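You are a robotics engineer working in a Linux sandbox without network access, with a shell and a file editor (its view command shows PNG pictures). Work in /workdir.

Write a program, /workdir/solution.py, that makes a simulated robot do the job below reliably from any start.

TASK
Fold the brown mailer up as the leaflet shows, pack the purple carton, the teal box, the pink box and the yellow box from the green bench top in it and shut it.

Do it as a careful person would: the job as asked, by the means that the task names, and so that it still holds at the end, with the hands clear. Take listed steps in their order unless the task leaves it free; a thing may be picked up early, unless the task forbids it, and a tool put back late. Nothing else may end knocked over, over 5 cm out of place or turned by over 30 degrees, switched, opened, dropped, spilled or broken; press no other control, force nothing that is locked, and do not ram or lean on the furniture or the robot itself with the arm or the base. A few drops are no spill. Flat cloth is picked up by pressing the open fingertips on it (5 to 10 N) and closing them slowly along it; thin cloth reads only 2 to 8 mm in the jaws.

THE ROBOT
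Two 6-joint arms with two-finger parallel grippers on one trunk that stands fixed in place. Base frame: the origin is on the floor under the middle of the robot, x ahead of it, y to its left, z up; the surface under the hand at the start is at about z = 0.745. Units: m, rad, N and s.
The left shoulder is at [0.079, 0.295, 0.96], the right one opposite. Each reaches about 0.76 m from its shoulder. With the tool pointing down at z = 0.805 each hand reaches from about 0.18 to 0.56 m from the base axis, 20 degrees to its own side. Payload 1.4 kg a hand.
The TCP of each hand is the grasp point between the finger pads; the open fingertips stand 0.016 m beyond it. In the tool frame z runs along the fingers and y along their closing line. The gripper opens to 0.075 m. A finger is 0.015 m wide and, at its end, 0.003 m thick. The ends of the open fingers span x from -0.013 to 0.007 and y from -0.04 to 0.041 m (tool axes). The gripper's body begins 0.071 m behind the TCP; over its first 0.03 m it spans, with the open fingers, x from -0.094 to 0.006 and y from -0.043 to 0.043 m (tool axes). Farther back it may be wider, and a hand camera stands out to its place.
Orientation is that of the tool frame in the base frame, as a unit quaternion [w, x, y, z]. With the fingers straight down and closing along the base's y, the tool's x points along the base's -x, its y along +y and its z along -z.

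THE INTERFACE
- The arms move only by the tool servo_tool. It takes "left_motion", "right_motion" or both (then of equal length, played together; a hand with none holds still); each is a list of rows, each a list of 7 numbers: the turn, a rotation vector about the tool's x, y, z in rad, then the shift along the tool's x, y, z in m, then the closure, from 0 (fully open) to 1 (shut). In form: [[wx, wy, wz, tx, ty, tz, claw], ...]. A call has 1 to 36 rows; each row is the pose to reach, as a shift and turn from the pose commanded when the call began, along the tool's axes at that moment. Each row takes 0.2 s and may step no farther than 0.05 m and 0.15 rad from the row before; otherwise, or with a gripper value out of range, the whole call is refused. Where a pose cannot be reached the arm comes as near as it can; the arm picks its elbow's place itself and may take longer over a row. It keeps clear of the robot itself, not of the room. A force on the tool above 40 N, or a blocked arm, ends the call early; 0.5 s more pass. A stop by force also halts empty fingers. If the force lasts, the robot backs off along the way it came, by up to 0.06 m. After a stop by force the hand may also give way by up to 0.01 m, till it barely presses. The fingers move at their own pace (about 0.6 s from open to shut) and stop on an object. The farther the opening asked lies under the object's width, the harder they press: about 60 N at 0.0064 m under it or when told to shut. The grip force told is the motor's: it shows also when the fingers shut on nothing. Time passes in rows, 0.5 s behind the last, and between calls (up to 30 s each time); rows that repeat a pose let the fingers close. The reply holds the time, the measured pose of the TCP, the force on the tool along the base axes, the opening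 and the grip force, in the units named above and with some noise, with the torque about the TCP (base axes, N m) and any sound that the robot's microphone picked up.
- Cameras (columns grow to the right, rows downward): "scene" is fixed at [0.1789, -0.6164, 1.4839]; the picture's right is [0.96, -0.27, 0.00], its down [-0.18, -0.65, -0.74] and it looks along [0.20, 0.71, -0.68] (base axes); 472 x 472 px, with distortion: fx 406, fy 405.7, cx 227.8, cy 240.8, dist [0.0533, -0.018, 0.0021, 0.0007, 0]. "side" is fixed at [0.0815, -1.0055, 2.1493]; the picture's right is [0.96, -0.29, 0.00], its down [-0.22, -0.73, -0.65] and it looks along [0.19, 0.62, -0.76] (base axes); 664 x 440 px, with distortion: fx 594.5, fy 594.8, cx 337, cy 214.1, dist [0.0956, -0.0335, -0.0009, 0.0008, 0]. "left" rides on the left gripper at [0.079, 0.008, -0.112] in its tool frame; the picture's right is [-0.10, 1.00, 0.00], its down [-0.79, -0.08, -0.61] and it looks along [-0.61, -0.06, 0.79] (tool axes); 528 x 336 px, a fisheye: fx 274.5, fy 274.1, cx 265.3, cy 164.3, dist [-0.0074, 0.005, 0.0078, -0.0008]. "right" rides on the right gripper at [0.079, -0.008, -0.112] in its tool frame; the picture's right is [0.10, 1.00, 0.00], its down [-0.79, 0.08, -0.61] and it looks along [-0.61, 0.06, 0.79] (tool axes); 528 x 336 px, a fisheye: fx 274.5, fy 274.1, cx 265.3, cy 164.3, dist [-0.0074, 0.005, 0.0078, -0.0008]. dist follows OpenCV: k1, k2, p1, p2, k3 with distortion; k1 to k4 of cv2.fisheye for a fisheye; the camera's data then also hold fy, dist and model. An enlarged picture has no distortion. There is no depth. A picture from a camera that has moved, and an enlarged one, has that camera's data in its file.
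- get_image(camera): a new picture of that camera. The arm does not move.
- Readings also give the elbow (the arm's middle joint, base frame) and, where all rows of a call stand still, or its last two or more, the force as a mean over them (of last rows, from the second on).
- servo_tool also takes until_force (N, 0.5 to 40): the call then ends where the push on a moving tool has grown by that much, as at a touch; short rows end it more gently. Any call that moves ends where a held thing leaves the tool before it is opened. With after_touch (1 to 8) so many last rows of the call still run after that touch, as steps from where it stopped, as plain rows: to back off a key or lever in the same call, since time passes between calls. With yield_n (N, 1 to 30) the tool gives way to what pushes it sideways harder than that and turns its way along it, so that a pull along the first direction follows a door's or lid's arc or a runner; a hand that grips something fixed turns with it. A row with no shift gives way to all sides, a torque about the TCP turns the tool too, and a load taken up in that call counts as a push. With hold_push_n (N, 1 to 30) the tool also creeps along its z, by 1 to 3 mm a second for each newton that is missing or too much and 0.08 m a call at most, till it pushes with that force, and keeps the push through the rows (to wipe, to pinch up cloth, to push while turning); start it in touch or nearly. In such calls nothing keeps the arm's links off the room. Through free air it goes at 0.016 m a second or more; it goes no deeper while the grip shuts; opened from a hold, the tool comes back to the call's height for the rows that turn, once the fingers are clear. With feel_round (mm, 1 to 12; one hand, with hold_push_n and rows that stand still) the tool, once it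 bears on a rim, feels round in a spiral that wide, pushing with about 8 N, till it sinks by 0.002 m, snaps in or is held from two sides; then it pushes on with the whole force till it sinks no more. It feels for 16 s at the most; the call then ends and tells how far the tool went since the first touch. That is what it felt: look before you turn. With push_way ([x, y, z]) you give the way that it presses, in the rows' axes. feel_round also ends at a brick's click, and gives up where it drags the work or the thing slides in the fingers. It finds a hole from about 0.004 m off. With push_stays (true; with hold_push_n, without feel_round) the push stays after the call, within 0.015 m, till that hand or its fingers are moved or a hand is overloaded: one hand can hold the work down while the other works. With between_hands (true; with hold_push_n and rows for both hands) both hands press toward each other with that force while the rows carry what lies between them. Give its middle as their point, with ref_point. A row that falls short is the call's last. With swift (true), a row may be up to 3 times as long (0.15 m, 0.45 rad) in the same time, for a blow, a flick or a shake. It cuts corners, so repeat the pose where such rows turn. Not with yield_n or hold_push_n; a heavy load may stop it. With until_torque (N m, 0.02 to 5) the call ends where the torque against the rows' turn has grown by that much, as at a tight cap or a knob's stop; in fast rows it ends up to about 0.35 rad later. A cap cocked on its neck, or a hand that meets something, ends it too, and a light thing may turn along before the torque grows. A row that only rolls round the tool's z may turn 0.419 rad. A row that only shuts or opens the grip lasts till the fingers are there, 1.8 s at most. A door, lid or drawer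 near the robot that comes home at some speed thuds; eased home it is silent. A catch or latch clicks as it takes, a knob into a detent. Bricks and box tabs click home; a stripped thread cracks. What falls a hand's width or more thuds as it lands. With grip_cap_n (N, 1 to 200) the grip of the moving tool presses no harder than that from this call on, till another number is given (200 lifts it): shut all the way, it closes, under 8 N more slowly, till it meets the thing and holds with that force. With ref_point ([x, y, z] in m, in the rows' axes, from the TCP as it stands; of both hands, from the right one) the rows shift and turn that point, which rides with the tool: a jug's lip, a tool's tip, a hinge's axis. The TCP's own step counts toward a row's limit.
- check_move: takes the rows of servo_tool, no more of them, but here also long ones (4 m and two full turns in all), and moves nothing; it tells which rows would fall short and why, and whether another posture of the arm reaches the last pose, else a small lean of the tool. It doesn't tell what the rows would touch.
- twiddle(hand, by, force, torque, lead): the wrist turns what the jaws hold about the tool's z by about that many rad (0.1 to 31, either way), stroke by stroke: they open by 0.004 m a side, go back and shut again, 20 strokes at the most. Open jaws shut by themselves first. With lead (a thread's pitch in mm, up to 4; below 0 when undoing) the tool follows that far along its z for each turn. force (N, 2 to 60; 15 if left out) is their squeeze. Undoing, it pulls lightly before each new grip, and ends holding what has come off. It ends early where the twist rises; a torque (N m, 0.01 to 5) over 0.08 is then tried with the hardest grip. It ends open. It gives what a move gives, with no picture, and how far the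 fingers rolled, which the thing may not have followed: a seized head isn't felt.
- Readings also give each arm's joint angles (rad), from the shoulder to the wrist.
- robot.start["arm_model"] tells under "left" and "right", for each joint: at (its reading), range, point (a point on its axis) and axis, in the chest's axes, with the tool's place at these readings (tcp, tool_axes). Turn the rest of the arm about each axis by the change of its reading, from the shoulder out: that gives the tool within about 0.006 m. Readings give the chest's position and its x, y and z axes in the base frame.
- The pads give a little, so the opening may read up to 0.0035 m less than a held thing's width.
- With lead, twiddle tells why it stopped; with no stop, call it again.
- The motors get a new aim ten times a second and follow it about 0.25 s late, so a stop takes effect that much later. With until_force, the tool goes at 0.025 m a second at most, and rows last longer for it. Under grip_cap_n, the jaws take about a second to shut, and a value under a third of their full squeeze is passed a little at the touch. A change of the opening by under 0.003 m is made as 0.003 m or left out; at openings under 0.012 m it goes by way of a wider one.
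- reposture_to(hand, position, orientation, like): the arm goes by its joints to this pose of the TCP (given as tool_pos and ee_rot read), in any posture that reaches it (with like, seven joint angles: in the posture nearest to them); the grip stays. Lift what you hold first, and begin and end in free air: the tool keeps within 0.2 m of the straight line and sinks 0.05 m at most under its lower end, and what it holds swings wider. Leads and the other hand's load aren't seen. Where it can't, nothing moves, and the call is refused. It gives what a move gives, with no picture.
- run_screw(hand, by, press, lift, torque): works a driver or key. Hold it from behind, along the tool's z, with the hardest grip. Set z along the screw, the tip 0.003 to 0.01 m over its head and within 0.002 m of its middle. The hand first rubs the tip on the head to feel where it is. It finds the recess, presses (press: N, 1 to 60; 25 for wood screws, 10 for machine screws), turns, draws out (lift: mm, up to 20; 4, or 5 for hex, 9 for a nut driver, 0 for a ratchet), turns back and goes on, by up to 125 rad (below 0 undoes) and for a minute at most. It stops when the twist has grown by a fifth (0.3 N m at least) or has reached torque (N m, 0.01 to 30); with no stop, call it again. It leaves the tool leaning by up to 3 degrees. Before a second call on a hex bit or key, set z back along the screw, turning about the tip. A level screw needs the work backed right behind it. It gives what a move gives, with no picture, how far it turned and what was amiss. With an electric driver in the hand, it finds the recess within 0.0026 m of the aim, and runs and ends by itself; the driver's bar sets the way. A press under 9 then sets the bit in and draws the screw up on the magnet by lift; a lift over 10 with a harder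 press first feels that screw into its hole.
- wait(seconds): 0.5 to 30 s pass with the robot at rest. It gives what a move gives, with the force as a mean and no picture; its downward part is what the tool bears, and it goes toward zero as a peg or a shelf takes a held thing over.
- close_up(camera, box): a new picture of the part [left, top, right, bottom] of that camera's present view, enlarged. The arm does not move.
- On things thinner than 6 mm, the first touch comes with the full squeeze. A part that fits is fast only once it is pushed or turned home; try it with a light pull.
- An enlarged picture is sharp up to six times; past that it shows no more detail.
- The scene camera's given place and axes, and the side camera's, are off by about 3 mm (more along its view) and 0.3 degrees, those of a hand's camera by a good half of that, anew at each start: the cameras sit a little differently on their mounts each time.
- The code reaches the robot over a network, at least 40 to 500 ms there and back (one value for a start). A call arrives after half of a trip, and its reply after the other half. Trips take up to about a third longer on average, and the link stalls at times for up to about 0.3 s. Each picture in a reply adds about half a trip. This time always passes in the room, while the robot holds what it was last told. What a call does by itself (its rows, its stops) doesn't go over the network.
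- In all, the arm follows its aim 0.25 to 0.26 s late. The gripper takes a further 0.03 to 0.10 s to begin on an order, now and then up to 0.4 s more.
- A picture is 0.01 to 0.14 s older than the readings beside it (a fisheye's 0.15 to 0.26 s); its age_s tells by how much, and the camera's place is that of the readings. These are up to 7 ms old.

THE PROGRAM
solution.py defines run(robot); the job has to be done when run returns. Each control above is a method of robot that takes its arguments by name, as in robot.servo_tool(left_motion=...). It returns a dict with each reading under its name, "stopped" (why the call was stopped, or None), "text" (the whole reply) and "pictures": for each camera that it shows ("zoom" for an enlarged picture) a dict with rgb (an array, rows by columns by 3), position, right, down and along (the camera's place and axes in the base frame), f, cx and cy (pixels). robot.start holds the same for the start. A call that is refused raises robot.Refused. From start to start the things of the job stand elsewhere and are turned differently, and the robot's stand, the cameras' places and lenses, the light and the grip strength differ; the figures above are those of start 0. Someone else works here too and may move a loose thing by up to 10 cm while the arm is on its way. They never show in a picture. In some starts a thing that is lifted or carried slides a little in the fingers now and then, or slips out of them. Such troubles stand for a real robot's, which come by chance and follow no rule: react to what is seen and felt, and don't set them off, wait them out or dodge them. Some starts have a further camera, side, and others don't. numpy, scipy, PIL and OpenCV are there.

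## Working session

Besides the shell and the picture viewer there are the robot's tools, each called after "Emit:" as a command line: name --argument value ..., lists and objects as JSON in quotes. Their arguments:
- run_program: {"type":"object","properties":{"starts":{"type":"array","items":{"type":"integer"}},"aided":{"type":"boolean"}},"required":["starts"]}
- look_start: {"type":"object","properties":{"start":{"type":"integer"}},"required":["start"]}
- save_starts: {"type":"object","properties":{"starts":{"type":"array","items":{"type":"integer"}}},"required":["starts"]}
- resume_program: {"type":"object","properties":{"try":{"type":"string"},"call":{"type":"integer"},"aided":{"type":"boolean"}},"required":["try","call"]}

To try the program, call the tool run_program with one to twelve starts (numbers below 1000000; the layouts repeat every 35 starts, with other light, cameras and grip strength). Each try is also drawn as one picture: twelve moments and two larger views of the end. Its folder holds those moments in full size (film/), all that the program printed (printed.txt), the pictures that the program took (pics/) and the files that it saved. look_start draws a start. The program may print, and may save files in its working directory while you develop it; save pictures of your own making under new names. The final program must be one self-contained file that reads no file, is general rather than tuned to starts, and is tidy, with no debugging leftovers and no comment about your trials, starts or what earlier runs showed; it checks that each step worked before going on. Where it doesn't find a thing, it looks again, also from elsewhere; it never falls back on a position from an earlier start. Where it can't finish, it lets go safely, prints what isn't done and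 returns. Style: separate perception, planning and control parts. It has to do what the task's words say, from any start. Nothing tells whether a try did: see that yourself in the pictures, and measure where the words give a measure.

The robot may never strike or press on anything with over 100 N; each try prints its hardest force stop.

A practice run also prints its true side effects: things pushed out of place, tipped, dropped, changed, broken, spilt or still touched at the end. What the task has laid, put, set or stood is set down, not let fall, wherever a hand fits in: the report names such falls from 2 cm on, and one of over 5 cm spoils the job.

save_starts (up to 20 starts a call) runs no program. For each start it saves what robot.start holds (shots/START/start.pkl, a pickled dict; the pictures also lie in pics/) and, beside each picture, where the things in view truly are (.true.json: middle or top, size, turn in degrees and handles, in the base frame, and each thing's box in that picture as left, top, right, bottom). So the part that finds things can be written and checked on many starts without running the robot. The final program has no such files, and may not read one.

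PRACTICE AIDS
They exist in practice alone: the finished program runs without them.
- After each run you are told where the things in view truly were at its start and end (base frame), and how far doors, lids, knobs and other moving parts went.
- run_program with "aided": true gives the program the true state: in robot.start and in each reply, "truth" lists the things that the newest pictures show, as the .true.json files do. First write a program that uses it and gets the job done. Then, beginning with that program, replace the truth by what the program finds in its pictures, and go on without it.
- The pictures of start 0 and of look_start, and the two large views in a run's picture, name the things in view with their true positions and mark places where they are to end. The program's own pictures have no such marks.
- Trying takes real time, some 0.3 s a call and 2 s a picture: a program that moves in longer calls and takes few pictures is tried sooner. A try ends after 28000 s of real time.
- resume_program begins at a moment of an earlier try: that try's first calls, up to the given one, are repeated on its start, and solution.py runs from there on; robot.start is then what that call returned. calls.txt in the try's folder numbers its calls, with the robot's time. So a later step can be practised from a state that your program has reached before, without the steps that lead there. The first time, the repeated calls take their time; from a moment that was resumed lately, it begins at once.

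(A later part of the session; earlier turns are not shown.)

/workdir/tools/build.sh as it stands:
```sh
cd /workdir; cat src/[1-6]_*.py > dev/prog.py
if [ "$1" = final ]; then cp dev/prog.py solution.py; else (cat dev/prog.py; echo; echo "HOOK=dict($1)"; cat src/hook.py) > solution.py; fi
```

```bash
cd /workdir && sh tools/build.sh "fix=0" && wc -l solution.py src/* && cat src/6_job.py
```

```text
  2289 solution.py
   135 src/1_geometry.py
   256 src/2_models.py
   302 src/3_perception.py
   427 src/4_planning.py
   232 src/5_control.py
   785 src/6_job.py
   150 src/hook.py
  4576 total
# ======================================================================================
# The job
# ======================================================================================

class Job:
    """The steps of the job. Each looks whether it has worked, and tries again if not."""

    def __init__(self, robot):
        self.rig = Rig(robot)
        self.hands = self.rig.hands
        self.eyes = Eyes(self.rig)
        self.boxes = {name: Box(name, size) for name, size in BOX_SIZES.items()}
        self.place, self.bench, self.carrier = None, None, None
        self.angles = dict.fromkeys(PANELS, 0.0)

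    def steps(self):
        return [("find the mailer and the boxes", self.survey),
                ("clear the boxes out of the way", self.clear_bench),
                ("raise the front wall", self.raise_front_wall),
                ("raise the back wall", self.raise_back_wall),
                ("fold the ears in", self.fold_ears),
                ("roll the side walls in", self.roll_sides),
                ("pack the boxes", self.pack),
                ("fold the lid's flaps and shut it", self.shut_lid)]

    # ---- Shared means ----------------------------------------------------------------

    def move(self, **arguments):
        """Moves in the mailer's frame."""
        self.rig.move(self.place, **arguments)

    def aim(self, hand):
        """The hand's present target in the mailer's frame."""
        return self.hands[hand].aim.moved(inverse(self.place))

    def until(self, done, action, trouble, tries=3, unsure=None):
        """Repeats an action until it has worked."""
        for _ in range(tries):
            if done():
                return
            try:
                action()
            except Failed as failure:
                print(f"Trying again: {failure}.")
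                self.let_go()
                if unsure is not None:
                    self.look(HANDS, unsure)
        if not done():
            raise Failed(trouble)

    def let_go(self):
        """Sets down what is carried, opens both hands and takes them away."""
        if self.carrier:
            hand, height = self.carrier
            self.carrier, aim = None, self.hands[hand].aim
            self.rig.move(**{hand: [aim.shifted(z=height - aim.tip[2, 3])]}, speed=50)
        self.rig.move(**{name: [hand.aim.relaxed()] for name, hand in self.hands.items()}, grip=200)
        for name, hand in self.hands.items():
            free = hand.aim.opened(min(WIDEST, max(hand.width + 12, 28)))
            if hand.aim.tip[2, 3] < 920:
                self.rig.move(**{name: [free, free, free.backed(60)]})
            self.rig.move(**{name: [resting(name)]})

    def look(self, hands, unsure=None):
        """Measures the mailer's place, and the angles in `unsure`, with free hands and fixed cameras."""
        unsure = unsure or {}
        away = {hand: [watching(hand)] for hand in hands if apart(self.hands[hand].aim.tip, watching(hand).tip)[0] > 1}
        if away:
            self.rig.move(**away, speed=220, hold=1)
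        cameras, fits = [*hands, *self.eyes.fixed], []
        for wide in (False, True):
            place = self.place
            if wide:
                yaws = bench_place(place)[2] + np.arange(-60, 61, 10)
                place = search_mailer([self.eyes.whole(camera) for camera in cameras], self.angles, yaws)
            views = [self.eyes.close(camera, carried(place, folded(OUTLINES, self.angles))) for camera in cameras]
            place, angles, misfit = fit_mailer(views, place, self.angles, unsure)
            fits.append((misfit + .02 * wide, place, angles))
            if misfit < .06:
                break
        misfit, place, angles = min(fits, key=lambda fit: fit[0])
        if misfit > .15:
            raise Failed("the mailer does not look as it should")
        self.place, self.angles = place, angles

    def grasp(self, hand, target, opening, widths, lead=70):
        """Comes in along the fingers, shuts them and checks what they hold."""
        wide = target.opened(opening)
        self.move(**{hand: [wide.backed(lead), wide.backed(25), wide]}, hold=1)
        self.rig.settle(hand)
        if apart(self.hands[hand].tip, self.hands[hand].aim.tip)[0] > 12:
            raise Failed(f"the {hand} hand has met something")
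        self.shut(hand, widths)

    def shut(self, hand, widths):
        self.rig.move(**{hand: [self.hands[hand].aim.opened(0)]}, hold=3, grip=200)
        if not widths[0] < self.hands[hand].width < widths[1]:
            raise Failed(f"the {hand} hand has missed its hold")

    def release(self, hand, opening=30, lead=70):
        slack = self.hands[hand].aim.relaxed()
        free = slack.opened(opening)
        self.rig.move(**{hand: [slack, free, free, free.backed(lead), resting(hand).opened(opening)]})

    def bring(self, hand, hold, place, weight):
        """Slides the mailer, held so, to a place and presses it on the bench there."""
        self.rig.move(place, **{hand: [hold.shifted(z=2)]}, speed=80)
        self.place = place
        self.move(**{hand: [hold, hold.pressing(-weight * Z)]}, hold=1)

    def push_over(self, hand, target_at, stages, holder):
        """Pushes a panel over in stages, fitting the force to how far the fingers trail."""
        extra, ends = 0, [*stages, stages[-1], stages[-1]]
        for start, end in zip(ends, ends[1:]):
            path = [target_at(angle, extra) for angle in np.linspace(start, end, int((end - start) / 8) + 2)[1:]]
            self.move(**{hand: path, OTHER[hand]: [holder(target) for target in path]}, speed=50, hold=1)
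            way = self.place[:3, :3] @ unit(target_at(end, 5).force)
            lag = (self.hands[hand].aim.tip - self.hands[hand].tip)[:3, 3] @ way
            if end == stages[-1] and lag < 2:
                break
            extra = np.clip(extra + .9 * lag / self.hands[hand].softness(way), -3, 5)
        return extra

    # ---- Finding things --------------------------------------------------------------

    def survey(self):
        for _ in range(3):
            if self.calibrate():
                break
        else:
            raise Failed("the flat mailer was not found")
        views = []
        for postures in zip(*[surveying(hand) for hand in HANDS]):
            self.rig.move(**{hand: [posture] for hand, posture in zip(HANDS, postures)}, speed=220, hold=1)
            views += [self.eyes.whole(hand) for hand in HANDS]
        self.bench = measure_bench(views)
        self.calibrate_fixed_cameras()
        for box in self.boxes.values():
            if not self.locate(box, views):
                self.find(box)

    def calibrate(self):
        """Finds the blank, and from views of it the errors of both arms' readings."""
        self.rig.move(**{hand: surveying(hand)[:1] for hand in HANDS}, hold=1)
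        views = [self.eyes.whole(camera) for camera in (*HANDS, *self.eyes.fixed)]
        blank = search_mailer(views, {}, np.arange(-180, 180, 10))
        blank = fit_mailer(views, blank, {}, {})[0]
        sightings = {hand: [] for hand in HANDS}
        for postures in zip(*[[watching(hand), *calibrating(hand, blank), watching(hand)] for hand in HANDS]):
            self.rig.move(**{hand: [posture] for hand, posture in zip(HANDS, postures)}, speed=200, hold=1)
            for name, hand in self.hands.items():
                view = self.eyes.whole(name)
                camera = fit_camera(view, blank, aim_camera(view, blank) if len(sightings[name]) < 3 else view.place, 1)
                if camera is not None:
                    seen = camera @ inverse(view.place) @ hand.tip @ hand.arm.mount(hand.arm.errors)
                    sightings[name].append((hand.joints, hand.lag, seen))
                    hand.arm.calibrate(sightings[name])
        self.place, good = blank, True
        for name, hand in self.hands.items():
            kept = sightings[name]
            if len(kept) >= 7:
                misses = hand.arm.calibrate(kept)
                kept = list(itertools.compress(kept, misses < max(2.5, 2.5 * np.median(misses))))
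            if len(kept) < 7 or hand.arm.calibrate(kept).max() > 6:
                hand.arm.errors, good = 0 * hand.arm.errors, False
        return good

    def calibrate_fixed_cameras(self):
        """Corrects the fixed cameras against the blank, and gives up those that see too little of it."""
        cameras, self.eyes.fixed = self.eyes.fixed, {}
        self.look(HANDS)
        self.rig.move(**{hand: surveying(hand)[-1:] for hand in HANDS}, speed=220)
        self.eyes.fixed = cameras
        for camera in list(cameras):
            view = self.eyes.close(camera, carried(self.place, BORDER))
            place = fit_camera(view, self.place, aim_camera(view, self.place), .3)
            if place is None:
                del cameras[camera]
            else:
                cameras[camera] = place @ inverse(view.place) @ cameras[camera]

    def ground_at(self, point):
        """The height of what lies on the bench at a point: the blank or nothing."""
        local = carried(inverse(self.place), point)
        flat = ["base"] if self.angles["back"] > 30 else PANELS
        return CARD if any(depth_in(PANELS[name][1], local) > 0 for name in flat) else 0

    def locate(self, box, views, near=None):
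        point = search_box(views, box, near)
        place = None if point is None else fit_box(views, box, point, self.ground_at(point))
        if place is not None:
            box.place = place
        return place is not None

    def find(self, box):
        """Looks for a box all over the bench, from ever lower."""
        for drop in (0, 50):
            for postures in zip(*[[watching(hand), *surveying(hand)] for hand in HANDS]):
                self.rig.move(**{hand: [posture.shifted(z=-drop * (self.angles["back"] < 30))]
                                 for hand, posture in zip(HANDS, postures)}, speed=220, hold=1)
                if self.locate(box, [self.eyes.whole(camera) for camera in (*HANDS, *self.eyes.fixed)]):
                    return self.rig.move(**{hand: [resting(hand)] for hand in HANDS}, speed=220)
        raise Failed(f"the {box.name} was not found")

    # ---- Moving the boxes ------------------------------------------------------------

    def others(self, box):
        return [other for other in self.boxes.values() if other is not box and not other.packed]

    def travel(self, hand, target):
        """Goes to a target above the boxes, whatever way the wrist has to turn."""
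        here = self.hands[hand].aim
        here = here.shifted(z=max(0, 830 - here.tip[2, 3])).opened(target.opening)
        midway = Target(self.hands[hand].arm.halfway(here.tip, target.tip))
        self.rig.move(**{hand: [here, midway.shifted(z=max(0, 880 - midway.tip[2, 3])), target]}, speed=200, spin=50, hold=1)

    def draw_nearer(self, hand, box):
        start, end = dragging(self.hands[hand].arm, box)
        self.travel(hand, start.shifted(z=45))
        self.rig.move(**{hand: [start.shifted(z=8), start, start.pressing(-6 * Z)]}, speed=50, hold=1)
        self.rig.move(**{hand: [end.pressing(-6 * Z), end.relaxed(), end.shifted(z=70)]}, speed=60)
        box.place = shift(*.8 * (end.tip - start.tip)[:3, 3]) @ box.place
        self.travel(hand, surveying(hand)[1])
        if not self.locate(box, [self.eyes.whole(hand)], box.place[:2, 3]):
            self.find(box)

    def hover(self, hand, box, grasp):
        """Looks at a box from over its grasp. Tells whether it still lies where it was."""
        target, was = Target(box.place @ grasp, WIDEST).backed(HOVER), box.place
        self.travel(hand, target)
        if not self.locate(box, [self.eyes.whole(hand)], was[:2, 3]):
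            self.find(box)
            return False
        turn = wrapped(bench_place(box.place)[2] - bench_place(was)[2], 180)
        box.place = pose(was[:3, :3] @ rotation(Z * np.radians(turn)), box.place[:3, 3])
        return length((box.place - was)[:3, 3]) < 15 and abs(turn) < 12

    def pick(self, hand, box, grasp, squared, width):
        """Grips a box. Returns the tip's pose in the box's frame."""
        target = Target(box.place @ grasp, WIDEST)
        self.rig.move(**{hand: [target.backed(30), target]}, speed=90, hold=1)
        self.rig.settle(hand)
        self.rig.move(**{hand: [target.opened(0)]}, hold=6, grip=25)
        if not width - 5 < self.hands[hand].width < width + 2.5:
            self.rig.move(**{hand: [target, target, target.backed(HOVER)]}, grip=200)
            raise Slipped(f"the {box.name} is not in the jaws")
        miss = (inverse(target.tip) @ self.hands[hand].tip)[:3, 3]
        self.carrier = hand, target.tip[2, 3]
        return squared @ shift(miss[0], 0, miss[2])

    def touch_down(self, hand, target):
        """Lowers what is carried until it stands. Returns how much higher than planned that is."""
        self.rig.move(**{hand: [target.shifted(z=3), target.shifted(z=-1).pressing(-2 * Z)]}, speed=40, hold=1,
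                      carrying=True)
        if (self.hands[hand].tip - target.tip)[2, 3] > 3:
            self.rig.move(**{hand: [target.shifted(z=-2).pressing(-5 * Z)]}, hold=1, carrying=True)
        return (self.hands[hand].tip - target.tip)[2, 3]

    def leave_box(self, hand, room):
        aim, self.carrier = self.hands[hand].aim, None
        free = aim.shifted(z=(self.hands[hand].tip - aim.tip)[2, 3]).opened(min(WIDEST, self.hands[hand].width + room))
        self.rig.move(**{hand: [free, free, free, free.backed(30), free.backed(HOVER)]}, speed=110, grip=200)

    def transfer(self, hand, box, places):
        """Takes a box to one of the places. Tells whether it has."""
        for _ in range(4):
            plan = plan_transfer(self.hands[hand].arm, box, self.bench, self.others(box), places)
            if plan is None:
                return False
            grasp, squared, width, place = plan
            if self.hover(hand, box, grasp):
                held = Target(self.pick(hand, box, grasp, squared, width))
                place = on_bench(*bench_place(place), self.ground_at(place[:3, 3]))
                height, start = carrying_height(box, place, self.others(box)), self.hands[hand].aim
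                try:
                    self.rig.move(**{hand: [start.shifted(z=height), held.moved(place).shifted(z=height)]},
                                  speed=130, carrying=True)
                    self.touch_down(hand, held.moved(place))
                    self.leave_box(hand, 30)
                except Failed as failure:
                    self.carrier = None if isinstance(failure, Slipped) else self.carrier
                    place = self.hands[hand].tip @ inverse(held.tip)
                    raise
< truncated lines 294-520 >
...r"] < 15:
            raise Failed("the right side has not come up")

    def hold_back_ear(self, back):
        """The left hand holds the back wall at an angle. Returns that hold and the one that pulls it upright."""
        self.rig.move(left=[resting("left")], speed=220)
        self.grasp("left", ear_hold(self.angles["back"], self.angles["left back ear"]).mirrored(), 40, (1, 5))
        leaning_back, upright = [ear_hold(angle, 95).mirrored() for angle in (back, 89)]
        self.bring("left", leaning_back, self.bench.for_right_side, 4)
        self.angles.update({"back": back, "left back ear": 92})
        self.look(["right"], {"back": (55, 100)})
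        return leaning_back, upright

    def hold_wall(self, hand, place):
        """Takes hold of a finished side wall and slides the mailer to a place."""
        self.rig.move(**{hand: [resting(hand)]}, speed=220)
        self.grasp(hand, for_hand(hand, [side_hold(45)])[hand][0], 34, (6.5, 12), 80)
        hold = Target(inverse(self.place) @ self.hands[hand].tip, 0)
        self.bring(hand, hold, place, 8)
        self.look([OTHER[hand]])
        return hold

    def get_under(self, hand, hold):
        """Puts the fingers under a side; if that lies flat, the holding hand tips the mailer for it."""
        far_edge = -240 if hand == "right" else 99
        tilt = np.sign(far_edge) * np.degrees(56 / (242 + abs(far_edge))) * (self.angles[f"{hand} outer"] < 15)
        self.move(**{OTHER[hand]: [hold, hold.moved(turn_about(far_edge * X, Y, tilt))]},
                  **for_hand(hand, [side_approach(275, 90), side_approach(275, 14)]))
        self.move(**for_hand(hand, [side_approach(215, 14)]), speed=80, hold=1)
        self.move(**{OTHER[hand]: [hold, hold.pressing(-9 * Z)]}, **for_hand(hand, [side_raise(18)]), speed=50, hold=1)

    def roll_side(self, hand, hold, last_hold):
        """Raises a side and rolls it over the ears. It may be half rolled from an earlier attempt."""
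        outer, curl = self.angles[f"{hand} outer"], self.angles[f"{hand} top"] + self.angles[f"{hand} inner"]
        if curl < 40:
            self.get_under(hand, hold)
            curl, room, path = 60, 20, [*(side_raise(angle) for angle in (30, 45, 60, 75, 90)), side_roll(90, 60)]
        else:
            ready = side_right(outer, 0, 14)
            self.move(**for_hand(hand, [ready.backed(70), ready]), speed=100, hold=1)
            path = [side_right(angle, force) for angle, force in np.linspace((outer, 0), (90, 2.5), 6)]
            path += [side_right(90, 2, 1, *jaws) for jaws in np.linspace((60, WIDEST), (22, 52), 6)[1:]]
            curl, room = 90, 0
        path, shares = for_hand(hand, path)[hand], np.clip(np.linspace(-.3, .9, len(path)), 0, .45)
        holds = [hold.toward(last_hold, share).pressing(-9 * Z - push.force * X) for share, push in zip(shares, path)]
        self.move(**{hand: path, OTHER[hand]: holds}, speed=60, hold=2)
        self.move(**for_hand(hand, [side_roll(90, angle, room) for angle in np.linspace(curl, 165, 9)[1:]]),
                  **{OTHER[hand]: [*holds[-1:] * 3, hold.toward(last_hold, .45).pressing(-9 * Z)]}, speed=60, hold=1)

    def lock_side(self, hand, last_hold):
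        """Presses the rolled wall down until its tabs click home. The ears under it must lie level for that."""
        holder, clicks = OTHER[hand], self.rig.clicks
        drift = (inverse(self.place) @ self.hands[holder].tip - self.aim(holder).tip)[:3, 3]
        for further in np.array([0, 3, -4]) * (hand == "right"):
            pulled = last_hold.moved(turn_about(59 * Y, X, further)).shifted(*drift)
            self.move(**{holder: [pulled.pressing(-9 * Z)]}, speed=50, hold=2)
            self.squeeze_side(hand)
            try:
                for height, force, grip in ((24, 24, 15), (19, 23, 13.5), (15, 21, 12), (12, 19, 10)):
                    if self.rig.clicks == clicks:
                        self.move(**for_hand(hand, [side_hold(height).pressing(-force * Z)]), speed=12, hold=2, grip=grip)
            except Failed as failure:
                print(f"Easing off: {failure}.")
            self.rig.move(**{hand: [Target(self.hands[hand].tip, 0)]})
            self.move(**{hand: [self.aim(hand).opened(14)]}, hold=3, grip=200)
            if self.rig.clicks > clicks:
                break
        self.release(hand, 24, 110)
        self.angles.update({f"{hand} outer": 90, f"{hand} top": 80, f"{hand} inner": 100, f"{hand} front ear": 90,
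                            f"{hand} back ear": 90, "front": 89, "back": 90})
        if self.rig.clicks == clicks:
            raise Failed(f"the {hand} side wall has not clicked home")

    def squeeze_side(self, hand):
        """Shuts the jaws on the rolled wall, lower down if its tabs stick on the floor."""
        for height in (24, 18, 13):
            self.move(**for_hand(hand, [side_hold(height).opened(max(self.hands[hand].width, 16))]), speed=50, hold=1)
            self.move(**for_hand(hand, [side_hold(height)]), hold=3, grip=200)
            if 6.5 < self.hands[hand].width < 12:
                return
            if not 6.5 < self.hands[hand].width < 24:
                break
        raise Failed(f"the {hand} side wall is not between the fingers")

    # ---- Packing ---------------------------------------------------------------------

    def pack(self):
        distance, angle = apart(self.place, self.bench.for_packing)
        if distance > 20 or angle > 10:
            self.hold_wall("right", self.bench.for_packing)
            self.release("right")
        for name in PACKING:
            box = self.boxes[name]
            self.until(lambda: box.packed, lambda: self.pack_box(box), f"the {name} is not in the mailer", 6)
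        self.rig.move(left=[resting("left")], speed=220)

    def pack_box(self, box):
        arm, others = self.hands["left"].arm, self.others(box)
        choices = [(arm.margins([box.place @ grasp])[0], index) for index, grasp in enumerate(packing_grasps(box))
                   if can_take(arm, [box.place], grasp, self.bench, others, .06)[0]]
        if not choices:
            return self.park(box)
        if max(choices)[1]:
            box.place = box.place @ turn_about(np.zeros(3), Z, 180)
        grasp = packing_grasps(box)[0]
        if not self.hover("left", box, grasp):
            return None
        goal = Target(packed_pose(box) @ self.pick("left", box, grasp, grasp, box.size[1]))
        try:
            self.lower_in(box, goal)
        except Slipped:
            self.carrier = None
            print(f"The {box.name} has slipped.")
        self.move(left=[over(goal, 105).opened(WIDEST)], hold=1)
        point = search_box([self.eyes.whole("left")], box, self.place[:2, 3], 40)
        box.packed = point is not None and (np.abs(carried(inverse(self.place), point)[:2]) < (85, 55)).all()
        if box.packed and box.name in NUDGES:
            self.nudge(*(Target(pose(goal.tip[:3, :3], point), 0) for point in NUDGES[box.name]))
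        self.move(left=[beside(goal).shifted(x=-35, z=25)], speed=200)
        return None if box.packed else self.find(box)

    def lower_in(self, box, goal):
        """Carries a box to the mailer, looks where that is now, and sets the box down in it."""
        start, waiting = self.hands["left"].aim, beside(goal).moved(self.place)
        low = carrying_height(box, waiting.tip, self.others(box))
        self.rig.move(left=[start.shifted(z=low), waiting.shifted(z=low + 5 + (start.tip - waiting.tip)[2, 3])],
                      speed=130, hold=1, carrying=True)
        self.look(["right"])
        self.move(right=[resting("right").moved(inverse(self.place))], speed=220)
        self.move(left=[beside(goal), over(goal, 80)], speed=130, hold=1, carrying=True)
        for aside in ((0, 0), (5 * np.sign(PACKING[box.name][0]), -5), (0, -9)):
            place = goal.shifted(*aside)
            self.move(left=[over(place, 30)], speed=70, hold=1, carrying=True)
            self.rig.settle("left")
            if self.touch_down("left", place.moved(self.place)) < 8:
                break
        self.leave_box("left", 9)

    def nudge(self, start, end):
        self.move(left=[over(start, 90), over(start, 25)], hold=1)
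        self.rig.settle("left")
        self.move(left=[start], speed=50, hold=1)
        if (self.hands["left"].tip - self.hands["left"].aim.tip)[2, 3] < 5:
            self.move(left=[end.pressing(.4 * unit((end.tip - start.tip)[:3, 3]))], speed=30, hold=2)
            self.move(left=[end.toward(start, .4)], speed=50)
        self.move(left=[over(self.aim("left"), 90)])

    # ---- The lid ---------------------------------------------------------------------

    def shut_lid(self):
        unsure = {"lid": (-20, 95), "tuck": (-5, 150)}

        def attempt():
            if self.angles["lid"] < 62:
                self.fold_wings()
                self.put_tuck_in()
                self.leave_tuck()
            else:
                self.move(right=[lid_press(90, 0, gap) for gap in (150, 55)])
            self.press_lid()
            self.look(HANDS, unsure)

        self.look(HANDS, unsure)
        self.until(lambda: self.angles["lid"] > 86, attempt, "the lid is not shut", 4, unsure)

    def fold_wings(self):
        """Folds both wings in. The left hand ends pinching its wing against the lid."""
        lid = self.angles["lid"] * (self.angles["lid"] > 16)
        if self.angles["left wing"] < 80:
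            height = WING_LOW
            self.hold_wall("left", self.bench.for_lid)
            self.pinch_wings(["right"], lid, height)
            self.release("left")
            self.move(right=[self.aim("right").pressing(-5 * Z)], hold=1)
            self.look(["left"], {"lid": (lid - 12, lid + 12)})
            self.pinch_wings(["left"], lid, WING_HIGH)
        else:
            height = WING_HIGH
            self.pinch_wings(HANDS, lid, height)
        self.move(left=[self.aim("left").pressing(-3 * Z)], right=[self.aim("right").relaxed()])
        self.leave_wing("right", lid, height)
        self.look(["right"], {"lid": (lid - 12, lid + 12)})
        self.angles["lid"] = lid

    def pinch_wings(self, hands, lid, height):
        """Folds a wing flat against the lid and pinches both. Two hands that do so steady each other."""
        def each(targets):
            return {hand: for_hand(hand, targets)[hand] for hand in hands}

        start = 60 * (lid > 0)
        ready = wing_push(start, lid, height, 0, 28).opened(0)
        self.rig.move(**{hand: [resting(hand).opened(0)] for hand in hands}, speed=220)
        self.move(**each([ready.backed(60), ready]))
        self.move(**each([wing_push(angle, lid, height) for angle in range(start, 151, 15)]), speed=60, hold=1)
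        self.move(**each([wing_pinch(lid, height).opened(0)]), hold=3, grip=200)
        for hand in hands:
            if not 4 < self.hands[hand].width < 8:
                raise Failed(f"the {hand} wing is not folded")
            self.angles[f"{hand} wing"] = 104

    def leave_wing(self, hand, lid, height):
        path = [wing_push(angle, lid, height, max(0, (angle - 97) / 53)) for angle in range(165, 70, -15)]
        self.move(**for_hand(hand, path), speed=50, grip=200)
        self.rig.move(**{hand: [self.hands[hand].aim.backed(70), resting(hand)]})

    def put_tuck_in(self):
        for _ in range(3):
            self.fold_tuck()
            if self.guide_tuck():
                return
            print("Trying again: the tuck has not gone in.")
            free = self.aim("right").relaxed().opened(WIDEST)
            self.move(right=[free, free, free.shifted(z=70), free.shifted(170, 0, 70)], grip=200)
        raise Failed("the tuck does not go in")

    def fold_tuck(self):
        """The left hand tips the lid; the right folds the tuck and ends with it squeezed toward the lid."""
        lids = np.linspace(self.angles["lid"], LID_TIPPED, 7)[1:]
        path = [wing_pinch(lid, WING_HIGH).opened(0 if lid < 54 else 13).pressing(-2.5 * Z) for lid in lids]
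        self.move(**for_hand("left", path), speed=50, spin=17, hold=1, grip=200)
        pinch, start = self.aim("left"), np.clip(self.angles["tuck"], 0, 70)

        def target_at(angle, extra):
            return tuck_push(angle, np.interp(angle - start, (0, 15, 105), (0, 2.2, 3.8)) + extra)

        def holder(push):
            moment = push.torque + np.cross((push.tip - pinch.tip)[:3, 3], push.force)
            return Target(pinch.tip, 0, pinch.force - .7 * push.force * (1, 1, 0), -.8 * moment * X)

        ready = tuck_push(start, 0, 16)
        self.move(right=[ready.shifted(170, 0, 15), ready])
        self.move(right=[tuck_push(start, 0, 4)], speed=50)
        self.push_over("right", target_at, [start, *[angle for angle in (40, 75, 105) if angle > start + 10]], holder)
        self.move(right=[tuck_push(105, 0, 0).pressing(-3 * Z).opened(28)], left=[pinch], hold=7, grip=14)
        self.angles.update({"lid": LID_TIPPED, "tuck": 55})

    def guide_tuck(self):
        """Both hands lower the lid with the tuck squeezed. Tells whether that has gone in behind the front wall."""
        right, lids = self.hands["right"], np.linspace(LID_TIPPED, LID_TUCKED, 5)[1:]
        if 31 < right.width < 58:
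            self.move(left=[wing_pinch(lid, WING_HIGH, 13).mirrored() for lid in lids],
                      right=[astride_tuck(lid, right.width).opened(28) for lid in lids], speed=40, spin=17, hold=2)
            self.angles["lid"] = LID_TUCKED
            if right.width > 29 and (right.tip - right.aim.tip)[2, 3] < 9:
                return True
        return False

    def leave_tuck(self):
        """The left hand lets its wing go, and the right comes off the tuck with one pad on the lid."""
        span = max(self.hands["right"].width, 36)
        self.move(right=[self.aim("right").opened(span + 1)])
        self.leave_wing("left", LID_TUCKED, WING_HIGH)
        self.move(right=[lid_press(lid, 3, 0, slope, span + wider, span / 2 / sind(32.5))
                         for lid, slope, wider in ((69, 28, 4), (71, 20, 10), (72, 8, 18), (73, 0, WIDEST))],
                  speed=40, spin=17, hold=1, grip=200)

    def press_lid(self):
        self.move(right=[lid_press(lid, force) for lid, force in ((80, 3), (90, 5), (90, 14))], speed=40, spin=17, hold=2)
        self.move(right=[lid_press(90, 0, gap) for gap in (0, 15, 120)])
        self.angles.update({"lid": 90, "tuck": 90})


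def run(robot):
    job = Job(robot)
    steps = job.steps()
    for index, (_, step) in enumerate(steps):
        try:
            step()
        except (Failed, robot.Refused) as failure:
            print(f"Stopped: {failure}. Not done: {'; '.join(name for name, _ in steps[index:])}.")
            try:
                job.let_go()
            except (Failed, robot.Refused) as further:
                print(f"The hands could not be taken clear: {further}.")
            return
    print("The mailer is folded, packed and shut.")
```

Emit:
run_program --starts '[1,24,9,20,0,25,19,14,3,7,21,8]' --aided true

```text
start 1: the program ran to its end; ended at 1292 s after 671 calls; force stops 0; side effects: none; picture: runs/076_start1/film.png
truly, at the start (base frame, m): brown mailer middle [0.339, 0.056, 0.746], turned -81.0 degrees; purple carton middle [0.51, -0.233, 0.759], turned 2.0 degrees; brown mailer inside top [0.343, 0.056, 0.748], turned -81.0 degrees; teal box middle [0.408, -0.24, 0.753], turned -2.0 degrees; pink box middle [0.496, 0.334, 0.753], turned 79.0 degrees; yellow box middle [0.388, 0.398, 0.753], turned 115.0 degrees; brown mailer right front ear middle [0.269, -0.079, 0.746], turned to -0.0 degrees (shut 90.0, open 0.0); brown mailer right outer wall middle [0.361, -0.075, 0.746], turned to -0.0 degrees (shut 90.0, open 0.0); brown mailer front wall middle [0.248, 0.04, 0.746], turned to 0.0 degrees (shut 90.0, open 0.0); brown mailer right wall top middle [0.367, -0.112, 0.746], turned to 0.0 degrees (shut 90.0, open 0.0); brown mailer right inner wall middle [0.373, -0.148, 0.746], turned to 0.0 degrees (shut 90.0, open 0.0); brown mailer left outer wall middle [0.318, 0.186, 0.746], turned to -0.0 degrees (shut 90.0, open 0.0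); brown mailer left wall top middle [0.312, 0.223, 0.746], turned to 0.0 degrees (shut 90.0, open 0.0); brown mailer left front ear middle [0.229, 0.16, 0.746], turned to -0.0 degrees (shut 90.0, open 0.0); brown mailer right back ear middle [0.449, -0.049, 0.746], turned to 0.0 degrees (shut 90.0, open 0.0); brown mailer left inner wall middle [0.306, 0.259, 0.746], turned to 0.0 degrees (shut 90.0, open 0.0)
truly, at the end (base frame, m): brown mailer middle [0.485, 0.076, 0.746], turned -68.0 degrees; purple carton middle [0.525, 0.09, 0.762], turned 22.0 degrees; brown mailer inside top [0.488, 0.077, 0.748], turned -68.0 degrees; teal box middle [0.471, 0.07, 0.756], turned 113.0 degrees; pink box middle [0.446, 0.129, 0.756], turned 110.0 degrees; yellow box middle [0.496, 0.03, 0.756], turned 108.0 degrees; brown mailer left lid wing middle [0.459, 0.153, 0.848], turned to 103.5 degrees (shut 90.0, open 0.0); brown mailer left wall top middle [0.449, 0.164, 0.815], turned to 81.8 degrees (shut 90.0, open 0.0); brown mailer left front ear middle [0.418, 0.152, 0.779], turned to 89.5 degrees (shut 90.0, open 0.0); brown mailer left outer wall middle [0.447, 0.167, 0.781], turned to 89.6 degrees (shut 90.0, open 0.0); brown mailer left inner wall middle [0.45, 0.161, 0.782], turned to 97.5 degrees (shut 90.0, open 0.0); brown mailer left back ear middle [0.478, 0.176, 0.779], turned to 89.5 degrees (shut 90.0, open 0.0); brown mailer tuck flap middle [0.464, 0.068, 0.935], turned to -7.2 degrees (shut 90.0, open 0.0); brown mailer lid middle [0.508, 0.086, 0.862], turned to 34.5 degrees (shut 90.0, open 0.0); brown mailer front wall middle [0.43, 0.054, 0.78], turned to 89.7 degrees (shut 90.0, open 0.0); brown mailer back wall middle [0.539, 0.098, 0.781], turned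 to 90.6 degrees (shut 90.0, open 0.0)
truly, parts that move: brown mailer right front ear turns from 90 (shut) to 0 (open) degrees: -0 at the start, -6.4 to 163.1 on the way, 89.5 at the end; brown mailer right outer wall turns from 90 (shut) to 0 (open) degrees: -0 at the start, -0 to 91.8 on the way, 89.7 at the end; brown mailer front wall turns from 90 (shut) to 0 (open) degrees: 0 at the start, 0 to 138 on the way, 89.7 at the end; brown mailer right wall top turns from 90 (shut) to 0 (open) degrees: 0 at the start, 0 to 80.5 on the way, 76.9 at the end; brown mailer right inner wall turns from 90 (shut) to 0 (open) degrees: 0 at the start, 0 to 109.7 on the way, 102.3 at the end; brown mailer left outer wall turns from 90 (shut) to 0 (open) degrees: -0 at the start, -0 to 90.3 on the way, 89.6 at the end; brown mailer left wall top turns from 90 (shut) to 0 (open) degrees: 0 at the start, -0.1 to 99.1 on the way, 81.8 at the end; brown mailer left front ear turns from 90 (shut) to 0 (open) degrees: -0 at the start, -6.4 to 164.9 on the way, 89.5 at the end
Trying again: the pink box is not in the jaws.
Trying again: the tuck has not gone in.
Trying again: the tuck has not gone in.
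Trying again: the tuck has not gone in.
Trying again: the tuck does not go in.
Trying again: the tuck has not gone in.
Trying again: the tuck has not gone in.
Trying again: the tuck has not gone in.
Trying again: the tuck does not go in.
Trying again: a pose is out of reach.
Trying again: a pose is out of reach.
Stopped in fold the lid's flaps and shut it: the lid is not shut

start 24: the program ran to its end; ended at 1292 s after 579 calls; force stops 1, the hardest at 40 N; side effects: none; picture: runs/076_start24/film.png
truly, at the start (base frame, m): brown mailer middle [0.458, -0.006, 0.746], turned -87.0 degrees; purple carton middle [0.341, -0.218, 0.759], turned -82.0 degrees; brown mailer inside top [0.462, -0.006, 0.748], turned -87.0 degrees; teal box middle [0.63, -0.205, 0.753], turned -29.0 degrees; pink box middle [0.526, 0.39, 0.753], turned -1.0 degrees; yellow box middle [0.625, 0.235, 0.753], turned 108.0 degrees; brown mailer right front ear middle [0.373, -0.132, 0.746], turned to -0.0 degrees (shut 90.0, open 0.0); brown mailer front wall middle [0.366, -0.011, 0.746], turned to 0.0 degrees (shut 90.0, open 0.0); brown mailer right outer wall middle [0.465, -0.139, 0.746], turned to -0.0 degrees (shut 90.0, open 0.0); brown mailer right wall top middle [0.467, -0.176, 0.746], turned to 0.0 degrees (shut 90.0, open 0.0); brown mailer left front ear middle [0.36, 0.11, 0.746], turned to -0.0 degrees (shut 90.0, open 0.0); brown mailer right inner wall middle [0.469, -0.213, 0.746], turned to 0.0 degrees (shut 90.0, open 0.0); brown mailer left outer wall middle [0.451, 0.126, 0.746], turned to -0.0 degrees (shut 90.0, open 0.0); brown mailer right back ear middle [0.556, -0.123, 0.746], turned to 0.0 degrees (shut 90.0, open 0.0); brown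 mailer back wall middle [0.551, -0.001, 0.746], turned to -0.0 degrees (shut 90.0, open 0.0); brown mailer left inner wall middle [0.447, 0.2, 0.746], turned to 0.0 degrees (shut 90.0, open 0.0)
truly, at the end (base frame, m): brown mailer middle [0.412, -0.024, 0.746], turned -89.0 degrees; purple carton middle [0.454, -0.022, 0.762], turned -179.0 degrees; brown mailer inside top [0.416, -0.024, 0.748], turned -89.0 degrees; teal box middle [0.391, -0.025, 0.756], turned -90.0 degrees; pink box middle [0.398, 0.017, 0.756], turned -90.0 degrees; yellow box middle [0.399, -0.068, 0.756], turned 85.0 degrees; brown mailer right wall top middle [0.413, -0.119, 0.815], turned to 78.9 degrees (shut 90.0, open 0.0); brown mailer right front ear middle [0.38, -0.12, 0.78], turned to 89.5 degrees (shut 90.0, open 0.0); brown mailer right lid wing middle [0.414, -0.106, 0.787], turned to 103.1 degrees (shut 90.0, open 0.0); brown mailer right outer wall middle [0.413, -0.123, 0.781], turned to 89.7 degrees (shut 90.0, open 0.0); brown mailer right inner wall middle [0.413, -0.116, 0.782], turned to 100.4 degrees (shut 90.0, open 0.0); brown mailer left wall top middle [0.411, 0.071, 0.815], turned to 80.5 degrees (shut 90.0, open 0.0); brown mailer lid middle [0.412, -0.024, 0.812], turned to 91.2 degrees (shut 90.0, open 0.0); brown mailer right back ear middle [0.445, -0.119, 0.779], turned to 89.5 degrees (shut 90.0, open 0.0); brown mailer left front ear middle [0.378, 0.07, 0.78], turned to 89.5 degrees (shut 90.0, open 0.0); brown mailer front wall middle [0.352, -0.025, 0.78], turned to 89.2 degrees (shut 90.0, open 0.0)
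truly, parts that move: brown mailer right front ear turns from 90 (shut) to 0 (open) degrees: -0 at the start, -6.4 to 161.7 on the way, 89.5 at the end; brown mailer front wall turns from 90 (shut) to 0 (open) degrees: 0 at the start, 0 to 138 on the way, 89.2 at the end; brown mailer right outer wall turns from 90 (shut) to 0 (open) degrees: -0 at the start, -0 to 91.3 on the way, 89.7 at the end; brown mailer right wall top turns from 90 (shut) to 0 (open) degrees: 0 at the start, 0 to 80.6 on the way, 78.9 at the end; brown mailer left front ear turns from 90 (shut) to 0 (open) degrees: -0 at the start, -6.4 to 160.6 on the way, 89.5 at the end; brown mailer right inner wall turns from 90 (shut) to 0 (open) degrees: 0 at the start, 0 to 111.8 on the way, 100.4 at the end; brown mailer left outer wall turns from 90 (shut) to 0 (open) degrees: -0 at the start, -0 to 90.4 on the way, 89.7 at the end; brown mailer right back ear turns from 90 (shut) to 0 (open) degrees: 0 at the start, -1.1 to 147.5 on the way, 89.5 at the end
Trying again: stopped in row 3 (right hand): the force on the tool passed its limit at 40 N (the readings are from after the stop); the commanded pose is now the measured one.

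start 9: the program ran to its end; ended at 1397 s after 673 calls; force stops 0; side effects: none; picture: runs/076_start9/film.png
truly, at the start (base frame, m): brown mailer middle [0.444, -0.113, 0.746], turned -103.0 degrees; purple carton middle [0.503, -0.398, 0.759], turned -50.0 degrees; brown mailer inside top [0.448, -0.114, 0.748], turned -103.0 degrees; teal box middle [0.624, -0.368, 0.753], turned -21.0 degrees; pink box middle [0.431, 0.31, 0.753], turned 16.0 degrees; yellow box middle [0.422, 0.194, 0.753], turned -173.0 degrees; brown mailer left front ear middle [0.382, 0.026, 0.746], turned to -0.0 degrees (shut 90.0, open 0.0); brown mailer left wall top middle [0.482, 0.053, 0.746], turned to 0.0 degrees (shut 90.0, open 0.0); brown mailer left outer wall middle [0.474, 0.016, 0.746], turned to -0.0 degrees (shut 90.0, open 0.0); brown mailer left inner wall middle [0.491, 0.088, 0.746], turned to 0.0 degrees (shut 90.0, open 0.0); brown mailer front wall middle [0.354, -0.092, 0.746], turned to 0.0 degrees (shut 90.0, open 0.0); brown mailer left back ear middle [0.561, -0.015, 0.746], turned to 0.0 degrees (shut 90.0, open 0.0); brown mailer right inner wall middle [0.398, -0.314, 0.746], turned to 0.0 degrees (shut 90.0, open 0.0); brown mailer right front ear middle [0.328, -0.211, 0.746], turned to -0.0 degrees (shut 90.0, open 0.0); brown mailer right wall top middle [0.406, -0.278, 0.746], turned to 0.0 degrees (shut 90.0, open 0.0); brown mailer back wall middle [0.535, -0.134, 0.746], turned to -0.0 degrees (shut 90.0, open 0.0)
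truly, at the end (base frame, m): brown mailer middle [0.534, 0.093, 0.746], turned -43.0 degrees; purple carton middle [0.561, 0.119, 0.762], turned -136.0 degrees; brown mailer inside top [0.536, 0.096, 0.748], turned -43.0 degrees; teal box middle [0.509, 0.076, 0.756], turned 135.0 degrees; pink box middle [0.48, 0.124, 0.756], turned -50.0 degrees; yellow box middle [0.555, 0.039, 0.756], turned -51.0 degrees; brown mailer left wall top middle [0.464, 0.158, 0.815], turned to 84.4 degrees (shut 90.0, open 0.0); brown mailer left lid wing middle [0.474, 0.148, 0.838], turned to 103.1 degrees (shut 90.0, open 0.0); brown mailer left outer wall middle [0.462, 0.16, 0.781], turned to 89.6 degrees (shut 90.0, open 0.0); brown mailer left back ear middle [0.486, 0.181, 0.779], turned to 89.5 degrees (shut 90.0, open 0.0); brown mailer left inner wall middle [0.467, 0.155, 0.782], turned to 95.0 degrees (shut 90.0, open 0.0); brown mailer left front ear middle [0.442, 0.134, 0.779], turned to 89.5 degrees (shut 90.0, open 0.0); brown mailer tuck flap middle [0.497, 0.054, 0.894], turned to 49.8 degrees (shut 90.0, open 0.0); brown mailer lid middle [0.546, 0.105, 0.855], turned to 43.9 degrees (shut 90.0, open 0.0); brown mailer back wall middle [0.574, 0.135, 0.781], turned to 90.8 degrees (shut 90.0, open 0.0); brown mailer front wall middle [0.493, 0.05, 0.78], turned to 89.8 degrees (shut 90.0, open 0.0)
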